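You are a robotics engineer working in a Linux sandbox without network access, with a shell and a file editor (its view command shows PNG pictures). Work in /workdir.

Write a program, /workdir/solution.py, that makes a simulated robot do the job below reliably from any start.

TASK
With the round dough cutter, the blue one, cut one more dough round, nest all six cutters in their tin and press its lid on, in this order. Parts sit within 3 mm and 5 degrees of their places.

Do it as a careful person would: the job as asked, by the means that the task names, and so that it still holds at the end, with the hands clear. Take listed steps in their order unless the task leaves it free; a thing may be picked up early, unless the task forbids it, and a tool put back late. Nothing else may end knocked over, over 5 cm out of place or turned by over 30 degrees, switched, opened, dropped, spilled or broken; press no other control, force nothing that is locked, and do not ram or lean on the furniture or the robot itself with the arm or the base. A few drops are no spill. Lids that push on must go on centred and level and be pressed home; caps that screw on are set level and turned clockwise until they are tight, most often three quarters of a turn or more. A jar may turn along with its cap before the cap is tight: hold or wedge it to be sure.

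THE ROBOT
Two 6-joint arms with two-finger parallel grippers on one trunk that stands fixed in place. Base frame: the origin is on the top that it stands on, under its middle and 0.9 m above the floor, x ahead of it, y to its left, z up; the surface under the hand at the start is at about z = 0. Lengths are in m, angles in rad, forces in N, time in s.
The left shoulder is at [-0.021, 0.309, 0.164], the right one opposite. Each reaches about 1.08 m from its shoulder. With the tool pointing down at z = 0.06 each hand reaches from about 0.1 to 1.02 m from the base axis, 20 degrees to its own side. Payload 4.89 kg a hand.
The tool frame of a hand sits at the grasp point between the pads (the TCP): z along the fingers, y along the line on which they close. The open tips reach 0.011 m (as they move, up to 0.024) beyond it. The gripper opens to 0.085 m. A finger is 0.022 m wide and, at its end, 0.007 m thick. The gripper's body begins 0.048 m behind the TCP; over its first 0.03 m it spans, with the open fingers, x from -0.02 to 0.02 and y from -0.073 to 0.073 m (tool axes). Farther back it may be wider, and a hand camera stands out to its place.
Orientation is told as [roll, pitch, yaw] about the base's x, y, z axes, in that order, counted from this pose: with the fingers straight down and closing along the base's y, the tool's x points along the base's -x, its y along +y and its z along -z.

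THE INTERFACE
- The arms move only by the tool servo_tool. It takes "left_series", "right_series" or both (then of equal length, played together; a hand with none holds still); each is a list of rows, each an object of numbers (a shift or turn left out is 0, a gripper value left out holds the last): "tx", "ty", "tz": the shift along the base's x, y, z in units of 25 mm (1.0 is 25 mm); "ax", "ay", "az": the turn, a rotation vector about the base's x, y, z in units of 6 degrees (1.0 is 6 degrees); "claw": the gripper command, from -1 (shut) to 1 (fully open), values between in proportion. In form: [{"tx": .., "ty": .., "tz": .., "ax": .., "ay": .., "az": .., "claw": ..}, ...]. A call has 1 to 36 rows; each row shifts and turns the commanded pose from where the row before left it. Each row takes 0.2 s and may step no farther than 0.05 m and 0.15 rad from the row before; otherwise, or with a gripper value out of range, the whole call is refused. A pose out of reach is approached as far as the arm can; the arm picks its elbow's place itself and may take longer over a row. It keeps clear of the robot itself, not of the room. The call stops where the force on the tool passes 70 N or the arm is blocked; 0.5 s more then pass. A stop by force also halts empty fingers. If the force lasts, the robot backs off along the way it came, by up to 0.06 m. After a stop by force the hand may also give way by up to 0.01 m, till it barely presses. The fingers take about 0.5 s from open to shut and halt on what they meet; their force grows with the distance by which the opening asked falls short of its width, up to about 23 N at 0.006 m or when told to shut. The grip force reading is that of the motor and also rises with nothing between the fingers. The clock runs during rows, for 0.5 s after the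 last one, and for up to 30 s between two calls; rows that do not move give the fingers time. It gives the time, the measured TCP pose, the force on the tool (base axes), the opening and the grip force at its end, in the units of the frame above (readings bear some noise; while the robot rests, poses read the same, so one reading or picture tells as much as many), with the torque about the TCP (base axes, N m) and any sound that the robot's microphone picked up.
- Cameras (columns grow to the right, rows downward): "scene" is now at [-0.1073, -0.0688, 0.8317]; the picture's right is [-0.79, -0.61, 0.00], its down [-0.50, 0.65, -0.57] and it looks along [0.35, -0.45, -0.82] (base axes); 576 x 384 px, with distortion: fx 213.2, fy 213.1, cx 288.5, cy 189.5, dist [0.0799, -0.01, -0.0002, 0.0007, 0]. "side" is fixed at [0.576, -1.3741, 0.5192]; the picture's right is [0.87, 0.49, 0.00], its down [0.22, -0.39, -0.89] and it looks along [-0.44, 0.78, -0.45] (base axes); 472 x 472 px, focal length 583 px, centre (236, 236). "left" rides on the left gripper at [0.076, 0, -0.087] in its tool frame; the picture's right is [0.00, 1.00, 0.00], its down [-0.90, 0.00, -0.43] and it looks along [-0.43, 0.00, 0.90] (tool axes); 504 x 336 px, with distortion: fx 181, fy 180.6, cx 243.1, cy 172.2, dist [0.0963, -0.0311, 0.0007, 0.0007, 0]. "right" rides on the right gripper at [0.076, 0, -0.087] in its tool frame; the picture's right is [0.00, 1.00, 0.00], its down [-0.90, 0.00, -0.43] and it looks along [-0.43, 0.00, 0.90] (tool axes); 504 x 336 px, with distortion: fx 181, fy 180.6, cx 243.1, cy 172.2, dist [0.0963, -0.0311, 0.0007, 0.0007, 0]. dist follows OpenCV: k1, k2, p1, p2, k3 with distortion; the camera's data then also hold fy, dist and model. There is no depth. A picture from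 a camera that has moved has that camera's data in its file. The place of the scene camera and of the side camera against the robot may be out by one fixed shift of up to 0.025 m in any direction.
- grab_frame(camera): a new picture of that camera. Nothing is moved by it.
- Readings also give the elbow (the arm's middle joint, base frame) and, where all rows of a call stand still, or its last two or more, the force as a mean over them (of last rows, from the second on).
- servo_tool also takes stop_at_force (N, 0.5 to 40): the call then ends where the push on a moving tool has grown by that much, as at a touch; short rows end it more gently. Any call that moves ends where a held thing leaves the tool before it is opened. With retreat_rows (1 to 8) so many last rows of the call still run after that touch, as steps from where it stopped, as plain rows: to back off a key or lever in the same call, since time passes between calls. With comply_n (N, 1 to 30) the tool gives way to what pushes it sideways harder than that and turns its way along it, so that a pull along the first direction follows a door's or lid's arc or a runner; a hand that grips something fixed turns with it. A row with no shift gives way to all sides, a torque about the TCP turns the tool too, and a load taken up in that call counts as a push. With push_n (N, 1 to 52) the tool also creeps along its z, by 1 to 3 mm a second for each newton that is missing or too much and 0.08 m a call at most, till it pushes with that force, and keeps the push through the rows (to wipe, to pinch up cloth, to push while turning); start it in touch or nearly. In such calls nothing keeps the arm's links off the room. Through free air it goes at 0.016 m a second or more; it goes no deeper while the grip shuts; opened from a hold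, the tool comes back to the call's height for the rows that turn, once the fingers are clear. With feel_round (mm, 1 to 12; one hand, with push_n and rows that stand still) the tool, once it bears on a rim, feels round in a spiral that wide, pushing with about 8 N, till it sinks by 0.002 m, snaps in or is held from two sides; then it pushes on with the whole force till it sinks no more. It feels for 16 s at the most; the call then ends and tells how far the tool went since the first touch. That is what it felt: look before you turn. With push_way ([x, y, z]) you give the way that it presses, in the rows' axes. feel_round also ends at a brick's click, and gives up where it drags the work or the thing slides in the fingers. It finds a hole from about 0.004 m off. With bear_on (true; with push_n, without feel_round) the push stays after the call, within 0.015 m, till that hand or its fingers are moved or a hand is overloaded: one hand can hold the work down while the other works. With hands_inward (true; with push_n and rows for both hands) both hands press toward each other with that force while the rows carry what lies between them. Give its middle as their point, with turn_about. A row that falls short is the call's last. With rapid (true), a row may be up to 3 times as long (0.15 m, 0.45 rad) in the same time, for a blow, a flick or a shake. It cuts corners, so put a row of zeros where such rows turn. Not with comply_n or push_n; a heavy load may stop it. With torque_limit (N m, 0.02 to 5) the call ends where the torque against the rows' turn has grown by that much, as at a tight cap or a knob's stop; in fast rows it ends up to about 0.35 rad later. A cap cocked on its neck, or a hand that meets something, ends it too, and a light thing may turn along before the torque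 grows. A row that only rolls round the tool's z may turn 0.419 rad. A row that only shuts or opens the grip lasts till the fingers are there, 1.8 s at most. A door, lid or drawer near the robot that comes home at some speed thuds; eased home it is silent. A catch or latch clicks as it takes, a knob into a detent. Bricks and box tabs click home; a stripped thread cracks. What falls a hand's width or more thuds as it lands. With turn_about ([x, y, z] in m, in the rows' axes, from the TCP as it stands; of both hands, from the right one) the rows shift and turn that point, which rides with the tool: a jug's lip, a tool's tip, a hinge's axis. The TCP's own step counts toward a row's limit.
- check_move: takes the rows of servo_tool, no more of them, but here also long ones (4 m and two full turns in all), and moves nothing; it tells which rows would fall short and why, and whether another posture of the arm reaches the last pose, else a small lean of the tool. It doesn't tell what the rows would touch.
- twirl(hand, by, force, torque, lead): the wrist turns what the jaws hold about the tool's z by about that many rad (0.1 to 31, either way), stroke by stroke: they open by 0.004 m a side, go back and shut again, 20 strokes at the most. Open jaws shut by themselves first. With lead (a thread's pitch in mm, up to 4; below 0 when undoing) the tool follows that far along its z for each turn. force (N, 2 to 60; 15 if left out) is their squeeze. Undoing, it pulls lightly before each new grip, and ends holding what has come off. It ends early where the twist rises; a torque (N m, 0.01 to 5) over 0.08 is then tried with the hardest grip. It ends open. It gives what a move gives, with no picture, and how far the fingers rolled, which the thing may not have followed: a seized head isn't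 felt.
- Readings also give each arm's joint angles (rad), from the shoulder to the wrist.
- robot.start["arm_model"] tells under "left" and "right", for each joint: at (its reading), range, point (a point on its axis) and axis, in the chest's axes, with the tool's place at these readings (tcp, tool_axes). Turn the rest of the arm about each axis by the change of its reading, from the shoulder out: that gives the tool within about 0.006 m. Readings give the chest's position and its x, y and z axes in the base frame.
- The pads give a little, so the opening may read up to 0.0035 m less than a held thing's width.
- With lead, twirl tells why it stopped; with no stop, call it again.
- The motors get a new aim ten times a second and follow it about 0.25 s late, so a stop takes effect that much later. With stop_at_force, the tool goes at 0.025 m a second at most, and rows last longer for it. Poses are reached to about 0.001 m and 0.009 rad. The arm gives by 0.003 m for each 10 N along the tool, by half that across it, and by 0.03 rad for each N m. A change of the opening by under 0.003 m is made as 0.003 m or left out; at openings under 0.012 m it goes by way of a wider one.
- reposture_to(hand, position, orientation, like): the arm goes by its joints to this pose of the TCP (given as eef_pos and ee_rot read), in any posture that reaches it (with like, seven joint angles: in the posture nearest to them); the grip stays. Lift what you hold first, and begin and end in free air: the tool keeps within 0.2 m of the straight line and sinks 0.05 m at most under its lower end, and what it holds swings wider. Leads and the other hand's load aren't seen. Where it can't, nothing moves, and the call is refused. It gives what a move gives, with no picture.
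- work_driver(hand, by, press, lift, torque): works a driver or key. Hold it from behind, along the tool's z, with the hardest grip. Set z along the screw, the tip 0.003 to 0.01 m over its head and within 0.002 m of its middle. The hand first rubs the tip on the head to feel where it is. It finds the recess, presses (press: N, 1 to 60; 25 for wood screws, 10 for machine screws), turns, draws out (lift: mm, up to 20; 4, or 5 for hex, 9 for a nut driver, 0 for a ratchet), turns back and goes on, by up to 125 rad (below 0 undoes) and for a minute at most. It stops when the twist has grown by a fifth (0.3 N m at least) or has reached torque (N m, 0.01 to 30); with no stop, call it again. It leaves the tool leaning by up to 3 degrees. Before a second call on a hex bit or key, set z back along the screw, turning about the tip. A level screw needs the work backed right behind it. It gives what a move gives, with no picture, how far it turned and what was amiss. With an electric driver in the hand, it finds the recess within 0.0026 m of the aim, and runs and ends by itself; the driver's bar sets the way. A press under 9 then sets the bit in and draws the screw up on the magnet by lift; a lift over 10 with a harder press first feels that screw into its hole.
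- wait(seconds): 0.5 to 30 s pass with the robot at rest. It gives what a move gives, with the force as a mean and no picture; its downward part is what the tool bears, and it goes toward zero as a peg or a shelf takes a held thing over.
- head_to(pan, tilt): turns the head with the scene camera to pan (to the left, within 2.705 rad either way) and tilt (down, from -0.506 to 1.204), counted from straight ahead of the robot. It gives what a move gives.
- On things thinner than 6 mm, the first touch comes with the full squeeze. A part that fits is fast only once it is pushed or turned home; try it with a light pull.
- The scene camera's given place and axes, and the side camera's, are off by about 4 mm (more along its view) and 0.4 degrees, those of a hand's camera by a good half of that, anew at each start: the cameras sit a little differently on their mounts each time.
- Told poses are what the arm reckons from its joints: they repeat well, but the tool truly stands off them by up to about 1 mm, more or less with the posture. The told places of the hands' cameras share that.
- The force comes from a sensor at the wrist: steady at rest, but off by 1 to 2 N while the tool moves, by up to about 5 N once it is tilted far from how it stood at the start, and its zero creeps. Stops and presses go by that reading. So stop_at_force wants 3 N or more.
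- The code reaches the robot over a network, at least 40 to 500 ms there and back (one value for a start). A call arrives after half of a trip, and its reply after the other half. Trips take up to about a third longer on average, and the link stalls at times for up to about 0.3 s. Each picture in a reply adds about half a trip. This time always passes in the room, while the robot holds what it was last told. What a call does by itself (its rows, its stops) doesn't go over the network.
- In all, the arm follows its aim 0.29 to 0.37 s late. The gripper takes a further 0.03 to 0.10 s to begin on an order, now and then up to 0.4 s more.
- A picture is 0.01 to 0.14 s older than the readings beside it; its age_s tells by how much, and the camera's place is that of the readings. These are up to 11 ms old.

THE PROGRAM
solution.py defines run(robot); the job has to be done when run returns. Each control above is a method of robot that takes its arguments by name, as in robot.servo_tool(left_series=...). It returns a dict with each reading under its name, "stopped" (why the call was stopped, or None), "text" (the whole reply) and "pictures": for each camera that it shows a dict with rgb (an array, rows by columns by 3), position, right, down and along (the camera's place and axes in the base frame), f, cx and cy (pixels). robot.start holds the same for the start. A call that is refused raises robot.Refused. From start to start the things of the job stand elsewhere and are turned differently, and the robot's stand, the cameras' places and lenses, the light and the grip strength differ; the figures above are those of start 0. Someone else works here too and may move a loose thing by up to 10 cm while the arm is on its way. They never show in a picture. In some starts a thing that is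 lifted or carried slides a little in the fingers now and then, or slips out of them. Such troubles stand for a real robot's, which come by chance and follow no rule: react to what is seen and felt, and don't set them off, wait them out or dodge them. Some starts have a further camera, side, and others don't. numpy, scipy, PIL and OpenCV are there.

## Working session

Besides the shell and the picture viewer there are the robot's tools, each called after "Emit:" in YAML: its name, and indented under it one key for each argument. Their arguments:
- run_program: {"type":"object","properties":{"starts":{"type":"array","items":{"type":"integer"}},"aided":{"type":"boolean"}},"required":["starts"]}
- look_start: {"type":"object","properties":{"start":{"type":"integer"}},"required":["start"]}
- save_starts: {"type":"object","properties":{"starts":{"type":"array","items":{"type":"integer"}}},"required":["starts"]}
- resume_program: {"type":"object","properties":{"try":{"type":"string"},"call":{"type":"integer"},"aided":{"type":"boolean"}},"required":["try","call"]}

Start 0 reads:
clock: 0.0
left_eef_pos: [0.4721, -0.0473, 0.299]
left_ee_rot: [0.0, 0.0, 0.0]
left_force: [0.0, 0.0, 0.0]
left_ft_torque: [0.0, 0.0, 0.0]
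left_width: 0.0851
left_gripper_force: 0.0
left_joint angles: [0.632, 0.281, 0.0, 1.37, 1.651, 1.571, 0.632]
left_elbow: [0.1509, 0.3452, 0.572]
right_eef_pos: [0.3514, -0.8891, 0.329]
right_ee_rot: [0.0, -0.001, 0.0]
right_force: [0.0, 0.0, 0.0]
right_ft_torque: [0.0, 0.0, 0.0]
right_width: 0.0851
right_gripper_force: 0.2
right_joint angles: [-1.26, 0.103, 0.0, 1.508, 1.611, 1.569, -1.26]
right_elbow: [0.0798, -0.4598, 0.587]
chest position: [-0.0, -0.0001, 0.1641]
chest axes: [[1.0, -0.0002, 0.0], [0.0002, 1.0, 0.0], [0.0, 0.0, 1.0]]
head pan, tilt: [-0.916, 0.965]
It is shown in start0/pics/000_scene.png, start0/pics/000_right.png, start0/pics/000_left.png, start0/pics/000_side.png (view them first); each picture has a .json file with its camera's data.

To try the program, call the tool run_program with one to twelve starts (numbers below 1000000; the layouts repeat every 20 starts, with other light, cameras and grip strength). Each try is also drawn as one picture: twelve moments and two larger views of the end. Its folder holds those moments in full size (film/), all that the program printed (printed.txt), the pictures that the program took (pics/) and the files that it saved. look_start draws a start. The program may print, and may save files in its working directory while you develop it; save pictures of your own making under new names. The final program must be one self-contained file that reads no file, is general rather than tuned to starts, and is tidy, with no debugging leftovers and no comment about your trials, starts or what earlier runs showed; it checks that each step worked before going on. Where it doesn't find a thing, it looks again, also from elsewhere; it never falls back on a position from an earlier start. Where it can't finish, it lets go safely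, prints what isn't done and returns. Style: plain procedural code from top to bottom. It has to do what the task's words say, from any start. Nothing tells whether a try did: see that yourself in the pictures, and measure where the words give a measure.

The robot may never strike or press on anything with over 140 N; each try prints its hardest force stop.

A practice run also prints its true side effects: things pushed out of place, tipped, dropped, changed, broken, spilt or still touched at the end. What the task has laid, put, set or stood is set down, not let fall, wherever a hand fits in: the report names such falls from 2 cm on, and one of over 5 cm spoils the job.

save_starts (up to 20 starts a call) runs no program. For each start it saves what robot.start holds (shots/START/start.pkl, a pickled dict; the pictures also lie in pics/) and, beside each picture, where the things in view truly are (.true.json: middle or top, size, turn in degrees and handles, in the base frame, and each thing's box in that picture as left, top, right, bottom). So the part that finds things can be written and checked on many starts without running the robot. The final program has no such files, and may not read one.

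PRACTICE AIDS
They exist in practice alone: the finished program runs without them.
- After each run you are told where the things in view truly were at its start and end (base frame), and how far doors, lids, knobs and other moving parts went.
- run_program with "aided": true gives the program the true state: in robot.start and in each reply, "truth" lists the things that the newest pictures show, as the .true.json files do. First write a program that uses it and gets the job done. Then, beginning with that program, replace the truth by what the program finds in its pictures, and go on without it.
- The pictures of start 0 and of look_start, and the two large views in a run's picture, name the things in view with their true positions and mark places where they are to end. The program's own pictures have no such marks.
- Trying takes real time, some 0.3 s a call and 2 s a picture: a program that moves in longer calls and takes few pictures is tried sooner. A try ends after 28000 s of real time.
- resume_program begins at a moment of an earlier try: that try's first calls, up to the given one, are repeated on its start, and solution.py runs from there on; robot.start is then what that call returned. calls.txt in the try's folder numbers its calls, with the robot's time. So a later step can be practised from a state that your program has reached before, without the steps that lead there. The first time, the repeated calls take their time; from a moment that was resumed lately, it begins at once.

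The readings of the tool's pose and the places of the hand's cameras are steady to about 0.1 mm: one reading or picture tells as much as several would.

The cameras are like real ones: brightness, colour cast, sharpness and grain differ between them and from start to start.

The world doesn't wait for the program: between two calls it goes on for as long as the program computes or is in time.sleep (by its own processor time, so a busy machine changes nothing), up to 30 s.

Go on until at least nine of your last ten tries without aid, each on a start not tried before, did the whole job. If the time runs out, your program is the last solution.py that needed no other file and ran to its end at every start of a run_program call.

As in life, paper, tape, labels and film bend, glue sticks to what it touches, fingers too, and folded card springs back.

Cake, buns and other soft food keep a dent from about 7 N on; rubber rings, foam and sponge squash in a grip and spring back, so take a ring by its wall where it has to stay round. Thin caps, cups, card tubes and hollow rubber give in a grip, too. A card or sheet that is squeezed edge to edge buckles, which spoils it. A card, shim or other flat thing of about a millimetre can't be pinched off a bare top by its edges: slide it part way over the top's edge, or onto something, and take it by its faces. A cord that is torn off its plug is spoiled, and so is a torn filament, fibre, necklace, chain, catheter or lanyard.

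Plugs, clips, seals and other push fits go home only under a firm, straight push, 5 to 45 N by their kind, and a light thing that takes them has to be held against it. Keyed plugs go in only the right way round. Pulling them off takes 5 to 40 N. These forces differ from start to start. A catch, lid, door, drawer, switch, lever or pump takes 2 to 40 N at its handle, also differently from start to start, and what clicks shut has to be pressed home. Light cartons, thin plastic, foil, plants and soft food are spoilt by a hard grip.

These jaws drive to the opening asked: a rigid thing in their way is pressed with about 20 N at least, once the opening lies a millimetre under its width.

```bash
cd /workdir; ls -laR . | head -50; cat start0/pics/*.json; nproc; free -g; python3 -V; pip list 2>/dev/null
```

```text
.:
total 16
drwxr-xr-x  4 agent agent 4096 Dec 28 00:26 .
drwxr-xr-x 22 root  root  4096 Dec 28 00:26 ..
drwxr-xr-x  2 agent agent 4096 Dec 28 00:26 pics
drwxr-xr-x  3 agent agent 4096 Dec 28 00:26 start0

./pics:
total 8
drwxr-xr-x 2 agent agent 4096 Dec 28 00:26 .
drwxr-xr-x 4 agent agent 4096 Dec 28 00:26 ..

./start0:
total 12
drwxr-xr-x 3 agent agent 4096 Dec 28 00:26 .
drwxr-xr-x 4 agent agent 4096 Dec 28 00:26 ..
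drwxr-xr-x 2 agent agent 4096 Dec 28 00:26 pics

./start0/pics:
total 1280
drwxr-xr-x 2 agent agent   4096 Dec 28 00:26 .
drwxr-xr-x 3 agent agent   4096 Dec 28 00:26 ..
-rw-r--r-- 1 agent agent    270 Jan  1  1970 000_left.json
-rw-r--r-- 1 agent agent 264170 Jan  1  1970 000_left.png
-rw-r--r-- 1 agent agent    276 Jan  1  1970 000_right.json
-rw-r--r-- 1 agent agent 284595 Jan  1  1970 000_right.png
-rw-r--r-- 1 agent agent    276 Jan  1  1970 000_scene.json
-rw-r--r-- 1 agent agent 343313 Jan  1  1970 000_scene.png
-rw-r--r-- 1 agent agent    195 Jan  1  1970 000_side.json
-rw-r--r-- 1 agent agent 386224 Jan  1  1970 000_side.png
{"position": [0.397, -0.0467, 0.386], "right": [0.0003, 1.0, -0.0], "down": [0.9035, -0.0002, 0.4285], "along": [0.4285, -0.0001, -0.9035], "f": 181.0, "cx": 243.1, "cy": 172.2, "fy": 180.6, "dist": [0.0963, -0.0311, 0.0007, 0.0007, 0], "model": "radial", "age_s": 0.13}{"position": [0.2747, -0.8895, 0.4165], "right": [0.0008, 1.0, -0.0001], "down": [0.9025, -0.0007, 0.4307], "along": [0.4307, -0.0004, -0.9025], "f": 181.0, "cx": 243.1, "cy": 172.2, "fy": 180.6, "dist": [0.0963, -0.0311, 0.0007, 0.0007, 0], "model": "radial", "age_s": 0.117}{"position": [-0.1073, -0.0688, 0.8317], "right": [-0.7939, -0.608, 0.0], "down": [-0.4998, 0.6526, -0.5695], "along": [0.3462, -0.4521, -0.822], "f": 213.2, "cx": 288.5, "cy": 189.5, "fy": 213.1, "dist": [0.0799, -0.01, -0.0002, 0.0007, 0], "model": "radial", "age_s": 0.121}{"position": [0.576, -1.3741, 0.5192], "right": [0.8695, 0.494, 0.0], "down": [0.222, -0.3908, -0.8933], "along": [-0.4413, 0.7767, -0.4495], "f": 583.1, "cx": 236.0, "cy": 236.0, "age_s": 0.135}2
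               total        used        free      shared  buff/cache   available
Mem:               3           0           3           0           0           3
Swap:              0           0           0
Python 3.13.15
```

View /workdir/start0/pics/000_scene.png

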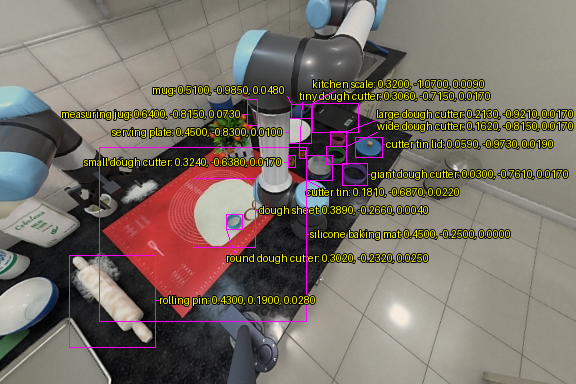

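View /workdir/start0/pics/000_right.png

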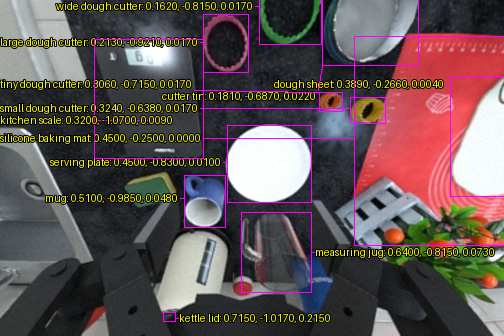

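View /workdir/start0/pics/000_left.png

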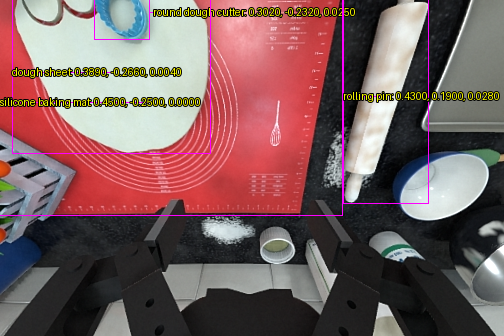

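View /workdir/start0/pics/000_side.png

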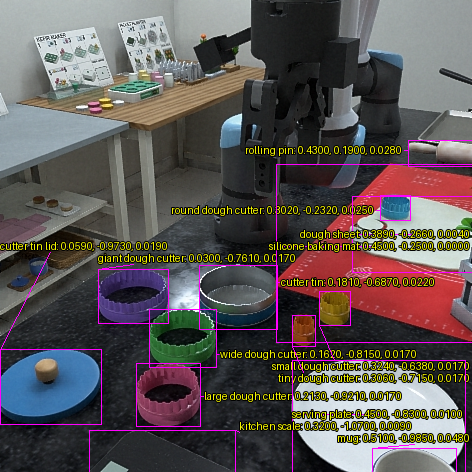

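Emit:
save_starts:
  starts: [0,1,2,3,4,5,6,7,8,9,10,11,12,13,14,15,16,17,18,19]

```text
shots/0: start.pkl, pics/000_scene.true.json, pics/000_right.true.json, pics/000_left.true.json, pics/000_side.true.json
shots/1: start.pkl, pics/000_scene.true.json, pics/000_right.true.json, pics/000_left.true.json, pics/000_side.true.json
shots/2: start.pkl, pics/000_scene.true.json, pics/000_right.true.json, pics/000_left.true.json, pics/000_side.true.json
shots/3: start.pkl, pics/000_scene.true.json, pics/000_right.true.json, pics/000_left.true.json, pics/000_side.true.json
shots/4: start.pkl, pics/000_scene.true.json, pics/000_right.true.json, pics/000_left.true.json, pics/000_side.true.json
shots/5: start.pkl, pics/000_scene.true.json, pics/000_right.true.json, pics/000_left.true.json, pics/000_side.true.json
shots/6: start.pkl, pics/000_scene.true.json, pics/000_right.true.json, pics/000_left.true.json, pics/000_side.true.json
shots/7: start.pkl, pics/000_scene.true.json, pics/000_right.true.json, pics/000_left.true.json, pics/000_side.true.json
shots/8: start.pkl, pics/000_scene.true.json, pics/000_right.true.json, pics/000_left.true.json, pics/000_side.true.json
shots/9: start.pkl, pics/000_scene.true.json, pics/000_right.true.json, pics/000_left.true.json, pics/000_side.true.json
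shots/10: start.pkl, pics/000_scene.true.json, pics/000_right.true.json, pics/000_left.true.json, pics/000_side.true.json
shots/11: start.pkl, pics/000_scene.true.json, pics/000_right.true.json, pics/000_left.true.json, pics/000_side.true.json
shots/12: start.pkl, pics/000_scene.true.json, pics/000_right.true.json, pics/000_left.true.json, pics/000_side.true.json
shots/13: start.pkl, pics/000_scene.true.json, pics/000_right.true.json, pics/000_left.true.json, pics/000_side.true.json
shots/14: start.pkl, pics/000_scene.true.json, pics/000_right.true.json, pics/000_left.true.json, pics/000_side.true.json
shots/15: start.pkl, pics/000_scene.true.json, pics/000_right.true.json, pics/000_left.true.json, pics/000_side.true.json
shots/16: start.pkl, pics/000_scene.true.json, pics/000_right.true.json, pics/000_left.true.json, pics/000_side.true.json
shots/17: start.pkl, pics/000_scene.true.json, pics/000_right.true.json, pics/000_left.true.json, pics/000_side.true.json
shots/18: start.pkl, pics/000_scene.true.json, pics/000_right.true.json, pics/000_left.true.json, pics/000_side.true.json
shots/19: start.pkl, pics/000_scene.true.json, pics/000_right.true.json, pics/000_left.true.json, pics/000_side.true.json
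```

Emit:
look_start:
  start: 1

```text
clock: 0.0
left_eef_pos: [0.553, -0.0928, 0.2788]
left_ee_rot: [0.0, 0.0, -0.002]
left_force: [0.0, 0.0, 0.0]
left_ft_torque: [0.0, 0.0, 0.0]
left_width: 0.0851
left_gripper_force: 0.0
left_joint angles: [0.616, 0.508, 0.0, 1.101, 1.609, 1.571, 0.614]
left_elbow: [0.2251, 0.2949, 0.535]
right_eef_pos: [0.3513, -0.8927, 0.3079]
right_ee_rot: [0.0, 0.0, 0.001]
right_force: [0.0, 0.0, 0.0]
right_ft_torque: [0.0, 0.0, 0.0]
right_width: 0.0851
right_gripper_force: 0.1
right_joint angles: [-1.262, 0.115, 0.0, 1.548, 1.663, 1.571, -1.264]
right_elbow: [0.0809, -0.4641, 0.586]
chest position: [0.0001, -0.0001, 0.164]
chest axes: [[1.0, -0.0002, 0.0], [0.0002, 1.0, 0.0], [0.0, 0.0, 1.0]]
head pan, tilt: [-0.838, 1.061]
pictures: runs/002_start1/pics/000_scene.png, runs/002_start1/pics/000_right.png, runs/002_start1/pics/000_left.png, runs/002_start1/pics/000_side.png
```

```bash
cd /workdir; ls -R shots/0; cat shots/0/pics/000_scene.true.json; echo; cat shots/0/pics/000_side.true.json; python3 -c "
import pickle
s=pickle.load(open('shots/0/start.pkl','rb'))
for k,v in s.items():
    if k=='pictures':
        for c,p in v.items(): print(c,{a:(b.shape if a=='rgb' else b) for a,b in p.items()})
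    else: print(k,repr(v))
"
```

```text
shots/0:
pics
start.pkl

shots/0/pics:
000_left.json
000_left.png
000_left.true.json
000_right.json
000_right.png
000_right.true.json
000_scene.json
000_scene.png
000_scene.true.json
000_side.json
000_side.png
000_side.true.json
{"time_s": 0.0, "things": [{"name": "round dough cutter", "centre": [0.302, -0.232, 0.025], "size": [0.061, 0.061, 0.034], "yaw": -83.0, "tilt": 0, "foot_top_z": [0.008, 0.042], "box": [226, 214, 242, 229]}, {"name": "dough sheet", "centre": [0.389, -0.266, 0.004], "corners": [[0.494, -0.379, 0.008], [0.482, -0.166, 0.008], [0.276, -0.133, 0.008], [0.267, -0.394, 0.008]], "top_z": 0.008, "box": [193, 178, 255, 247]}, {"name": "cutter tin", "centre": [0.181, -0.687, 0.022], "size": [0.123, 0.123, 0.043], "yaw": -93.0, "tilt": 0, "foot_top_z": [0.0, 0.043], "box": [306, 155, 332, 180]}, {"name": "giant dough cutter", "centre": [0.03, -0.761, 0.017], "size": [0.111, 0.111, 0.034], "yaw": 172.0, "tilt": 0, "foot_top_z": [0.0, 0.034], "box": [342, 163, 367, 185]}, {"name": "wide dough cutter", "centre": [0.162, -0.815, 0.017], "size": [0.095, 0.095, 0.034], "yaw": -90.0, "tilt": 0, "foot_top_z": [0.0, 0.034], "box": [326, 146, 346, 164]}, {"name": "large dough cutter", "centre": [0.213, -0.921, 0.017], "size": [0.079, 0.079, 0.034], "yaw": 175.0, "tilt": 0, "foot_top_z": [0.0, 0.034], "box": [330, 131, 346, 146]}, {"name": "small dough cutter", "centre": [0.324, -0.638, 0.017], "size": [0.047, 0.047, 0.034], "yaw": -102.0, "tilt": 0, "foot_top_z": [0.0, 0.034], "box": [288, 155, 295, 167]}, {"name": "tiny dough cutter", "centre": [0.306, -0.715, 0.017], "size": [0.033, 0.033, 0.034], "yaw": -78.0, "tilt": 0, "foot_top_z": [0.0, 0.034], "box": [299, 150, 305, 158]}, {"name": "cutter tin lid", "centre": [0.059,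 -0.973, 0.019], "size": [0.131, 0.131, 0.038], "yaw": 19.0, "tilt": 0, "foot_top_z": [0.0, 0.038], "box": [355, 137, 382, 157]}, {"name": "serving plate", "centre": [0.45, -0.83, 0.01], "size": [0.2, 0.197, 0.02], "yaw": -90.0, "tilt": 0, "foot_top_z": [0.0, 0.02], "box": [289, 118, 311, 143]}, {"name": "mug", "centre": [0.51, -0.985, 0.048], "size": [0.116, 0.078, 0.095], "yaw": -150.0, "tilt": 0, "foot_top_z": [0.0, 0.095], "handles": [[0.463, -1.012, 0.056]], "box": [291, 104, 311, 118]}, {"name": "silicone baking mat", "centre": [0.45, -0.25, 0.0], "corners": [[0.701, -0.6, 0.0], [0.702, 0.1, 0.0], [0.199, 0.1, 0.0], [0.198, -0.6, 0.0]], "top_z": 0.0, "own_corners": [[0.199, 0.1, 0.0], [0.198, -0.6, 0.0], [0.701, -0.6, 0.0], [0.702, 0.1, 0.0]], "lies_open": 0.99, "box": [99, 147, 306, 321]}, {"name": "rolling pin", "centre": [0.43, 0.19, 0.028], "size": [0.42, 0.055, 0.055], "yaw": 2.0, "tilt": 0, "foot_top_z": [0.0, 0.055], "handles": [[0.26, 0.184, 0.028], [0.6, 0.196, 0.028]], "box": [69, 255, 155, 347]}, {"name": "kitchen scale", "centre": [0.32, -1.07, 0.009], "size": [0.17, 0.22, 0.018], "yaw": -90.0, "tilt": 0, "foot_top_z": [0.0, 0.018], "box": [312, 103, 358, 132]}, {"name": "measuring jug", "centre": [0.64, -0.815, 0.073], "size": [0.173, 0.12, 0.145], "yaw": -120.0, "tilt": 0, "foot_top_z": [0.0, 0.145], "handles": [[0.6, -0.885, 0.08]], "box": [247, 99, 257, 125]}, {"name": "kettle lid", "centre": [0.715, -1.017, 0.215], "handles": [[0.72, -1.001, 0.238]], "moves": "turns", "axis": [0.94, -0.34, 0.0], "pivot": [0.695, -1.071, 0.215], "now": -0.0, "shut_open": [0.0, 82.0]}]}
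{"time_s": 0.0, "things": [{"name": "round dough cutter", "centre": [0.302, -0.232, 0.025], "size": [0.061, 0.061, 0.034], "yaw": -83.0, "tilt": 0, "foot_top_z": [0.008, 0.042], "box": [380, 195, 410, 220]}, {"name": "dough sheet", "centre": [0.389, -0.266, 0.004], "corners": [[0.494, -0.379, 0.008], [0.482, -0.166, 0.008], [0.276, -0.133, 0.008], [0.267, -0.394, 0.008]], "top_z": 0.008, "box": [352, 196, 472, 272]}, {"name": "cutter tin", "centre": [0.181, -0.687, 0.022], "size": [0.123, 0.123, 0.043], "yaw": -93.0, "tilt": 0, "foot_top_z": [0.0, 0.043], "box": [199, 265, 277, 329]}, {"name": "giant dough cutter", "centre": [0.03, -0.761, 0.017], "size": [0.111, 0.111, 0.034], "yaw": 172.0, "tilt": 0, "foot_top_z": [0.0, 0.034], "box": [98, 269, 168, 323]}, {"name": "wide dough cutter", "centre": [0.162, -0.815, 0.017], "size": [0.095, 0.095, 0.034], "yaw": -90.0, "tilt": 0, "foot_top_z": [0.0, 0.034], "box": [149, 309, 216, 367]}, {"name": "large dough cutter", "centre": [0.213, -0.921, 0.017], "size": [0.079, 0.079, 0.034], "yaw": 175.0, "tilt": 0, "foot_top_z": [0.0, 0.034], "box": [136, 363, 200, 426]}, {"name": "small dough cutter", "centre": [0.324, -0.638, 0.017], "size": [0.047, 0.047, 0.034], "yaw": -102.0, "tilt": 0, "foot_top_z": [0.0, 0.034], "box": [319, 291, 350, 325]}, {"name": "tiny dough cutter", "centre": [0.306, -0.715, 0.017], "size": [0.033, 0.033, 0.034], "yaw": -78.0, "tilt": 0, "foot_top_z": [0.0, 0.034], "box": [292, 315, 315, 346]}, {"name": "cutter tin lid", "centre": [0.059, -0.973, 0.019], "size": [0.131, 0.131, 0.038], "yaw": 19.0, "tilt": 0, "foot_top_z": [0.0, 0.038], "box": [0, 349, 101, 424]}, {"name": "serving plate", "centre": [0.45, -0.83, 0.01], "size": [0.2, 0.197, 0.02], "yaw": -90.0, "tilt": 0, "foot_top_z": [0.0, 0.02], "box": [292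, 360, 465, 472]}, {"name": "mug", "centre": [0.51, -0.985, 0.048], "size": [0.116, 0.078, 0.095], "yaw": -150.0, "tilt": 0, "foot_top_z": [0.0, 0.095], "handles": [[0.463, -1.012, 0.056]], "box": [372, 448, 456, 472]}, {"name": "silicone baking mat", "centre": [0.45, -0.25, 0.0], "corners": [[0.701, -0.6, 0.0], [0.702, 0.1, 0.0], [0.199, 0.1, 0.0], [0.198, -0.6, 0.0]], "top_z": 0.0, "own_corners": [[0.199, 0.1, 0.0], [0.198, -0.6, 0.0], [0.701, -0.6, 0.0], [0.702, 0.1, 0.0]], "lies_open": 0.99, "box": [276, 164, 472, 342]}, {"name": "rolling pin", "centre": [0.43, 0.19, 0.028], "size": [0.42, 0.055, 0.055], "yaw": 2.0, "tilt": 0, "foot_top_z": [0.0, 0.055], "handles": [[0.26, 0.184, 0.028], [0.6, 0.196, 0.028]], "box": [408, 140, 472, 166]}, {"name": "kitchen scale", "centre": [0.32, -1.07, 0.009], "size": [0.17, 0.22, 0.018], "yaw": -90.0, "tilt": 0, "foot_top_z": [0.0, 0.018], "box": [89, 430, 235, 472]}, {"name": "measuring jug", "centre": [0.64, -0.815, 0.073], "size": [0.173, 0.12, 0.145], "yaw": -120.0, "tilt": 0, "foot_top_z": [0.0, 0.145], "handles": [[0.6, -0.885, 0.08]]}, {"name": "kettle lid", "centre": [0.715, -1.017, 0.215], "handles": [[0.72, -1.001, 0.238]], "moves": "turns", "axis": [0.94, -0.34, 0.0], "pivot": [0.695, -1.071, 0.215], "now": -0.0, "shut_open": [0.0, 82.0]}]}stopped None
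text 'clock: 0.0\nleft_eef_pos: [0.4721, -0.0473, 0.299]\nleft_ee_rot: [0.0, 0.0, 0.0]\nleft_force: [0.0, 0.0, 0.0]\nleft_ft_torque: [0.0, 0.0, 0.0]\nleft_width: 0.0851\nleft_gripper_force: 0.0\nleft_joint angles: [0.632, 0.281, 0.0, 1.37, 1.651, 1.571, 0.632]\nleft_elbow: [0.1509, 0.3452, 0.572]\nright_eef_pos: [0.3514, -0.8891, 0.329]\nright_ee_rot: [0.0, -0.001, 0.0]\nright_force: [0.0, 0.0, 0.0]\nright_ft_torque: [0.0, 0.0, 0.0]\nright_width: 0.0851\nright_gripper_force: 0.2\nright_joint angles: [-1.26, 0.103, 0.0, 1.508, 1.611, 1.569, -1.26]\nright_elbow: [0.0798, -0.4598, 0.587]\nchest position: [-0.0, -0.0001, 0.1641]\nchest axes: [[1.0, -0.0002, 0.0], [0.0002, 1.0, 0.0], [0.0, 0.0, 1.0]]\nhead pan, tilt: [-0.916, 0.965]'
clock 0.0
left_eef_pos [0.4721, -0.0473, 0.299]
left_ee_rot [0.0, 0.0, 0.0]
left_force [0.0, 0.0, 0.0]
left_ft_torque [0.0, 0.0, 0.0]
left_width 0.0851
left_gripper_force 0.0
left_joint angles [0.632, 0.281, 0.0, 1.37, 1.651, 1.571, 0.632]
left_elbow [0.1509, 0.3452, 0.572]
right_eef_pos [0.3514, -0.8891, 0.329]
right_ee_rot [0.0, -0.001, 0.0]
right_force [0.0, 0.0, 0.0]
right_ft_torque [0.0, 0.0, 0.0]
right_width 0.0851
right_gripper_force 0.2
right_joint angles [-1.26, 0.103, 0.0, 1.508, 1.611, 1.569, -1.26]
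right_elbow [0.0798, -0.4598, 0.587]
chest position [-0.0, -0.0001, 0.1641]
chest axes [[1.0, -0.0002, 0.0], [0.0002, 1.0, 0.0], [0.0, 0.0, 1.0]]
head pan, tilt [-0.916, 0.965]
scene {'position': array([-0.1073, -0.0688,  0.8317]), 'right': array([-0.7939, -0.608 ,  0.    ]), 'down': array([-0.4998,  0.6526, -0.5695]), 'along': array([ 0.3462, -0.4521, -0.822 ]), 'f': 213.2, 'cx': 288.5, 'cy': 189.5, 'fy': 213.1, 'dist': array([ 0.0799, -0.01  , -0.0002,  0.0007,  0.    ]), 'model': 'radial', 'age_s': 0.121, 'rgb': (384, 576, 3)}
right {'position': array([ 0.2747, -0.8895,  0.4165]), 'right': array([ 8.e-04,  1.e+00, -1.e-04]), 'down': array([ 9.025e-01, -7.000e-04,  4.307e-01]), 'along': array([ 4.307e-01, -4.000e-04, -9.025e-01]), 'f': 181.0, 'cx': 243.1, 'cy': 172.2, 'fy': 180.6, 'dist': array([ 0.0963, -0.0311,  0.0007,  0.0007,  0.    ]), 'model': 'radial', 'age_s': 0.117, 'rgb': (336, 504, 3)}
left {'position': array([ 0.397 , -0.0467,  0.386 ]), 'right': array([ 3.e-04,  1.e+00, -0.e+00]), 'down': array([ 9.035e-01, -2.000e-04,  4.285e-01]), 'along': array([ 4.285e-01, -1.000e-04, -9.035e-01]), 'f': 181.0, 'cx': 243.1, 'cy': 172.2, 'fy': 180.6, 'dist': array([ 0.0963, -0.0311,  0.0007,  0.0007,  0.    ]), 'model': 'radial', 'age_s': 0.13, 'rgb': (336, 504, 3)}
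side {'position': array([ 0.576 , -1.3741,  0.5192]), 'right': array([0.8695, 0.494 , 0.    ]), 'down': array([ 0.222 , -0.3908, -0.8933]), 'along': array([-0.4413,  0.7767, -0.4495]), 'f': 583.1, 'cx': 236.0, 'cy': 236.0, 'age_s': 0.135, 'rgb': (472, 472, 3)}
arm_model {'left': {'at': [0.63146, 0.28065, 0.0, 1.37026, 1.65073, 1.57097, 0.63163], 'range': [[-2.96706, 2.96706], [-1.65806, 1.95477], [0.0, 0.0], [0.03491, 2.86234], [-1.15192, 4.76475], [-2.96706, 2.96706], [-3.05433, 3.05433]], 'point': [[0.06, 0.42, 0.0], [-0.0215, 0.3086, 0.0], [-0.0215, 0.3086, 0.0], [0.1509, 0.3449, 0.4084], [0.4663, 0.1142, 0.377], [0.3913, 0.0117, 0.377], [0.472, -0.0474, 0.277]], 'axis': [[0.0, 0.0, -1.0], [0.5904, 0.8071, 0.0], [0.0, 0.0, 0.0], [0.5904, 0.8071, 0.0], [-0.5904, -0.8071, 0.0], [0.8071, -0.5904, -0.0002], [0.0001, -0.0002, 1.0]], 'slides': [False, False, False, False, False, False, False], 'tcp': [0.472, -0.0473, 0.135], 'tool_axes': [[-1.0, 0.0, 0.0001], [0.0, 1.0, 0.0002], [-0.0001, 0.0002, -1.0]]}, 'right': {'at': [-1.26083, 0.10297, 0.0, 1.50796, 1.61164, 1.56888, -1.26048], 'range': [[-2.96706, 2.96706], [-1.65806, 1.95477], [0.0, 0.0], [0.03491, 2.86234], [-1.15192, 4.76475], [-2.96706, 2.96706], [-3.05433, 3.05433]], 'point': [[0.06, -0.42, 0.0], [0.1914, -0.3779, 0.0], [0.1914, -0.3779, 0.0], [0.08, -0.4595, 0.4228], [0.1994, -0.8325, 0.407], [0.3204, -0.7938, 0.407], [0.3511, -0.889, 0.3071]], 'axis': [[0.0, 0.0, 1.0], [0.9524, 0.305, 0.0], [0.0, 0.0, 0.0], [0.9524, 0.305, 0.0], [-0.9524, -0.305, 0.0], [-0.305, 0.9524, -0.0007], [0.0021, 0.0, -1.0]], 'slides': [False, False, False, False, False, False, False], 'tcp': [0.3514, -0.889, 0.1651], 'tool_axes': [[-1.0, 0.0005, -0.0021], [0.0005, 1.0, 0.0], [0.0021, 0.0, -1.0]]}}
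```

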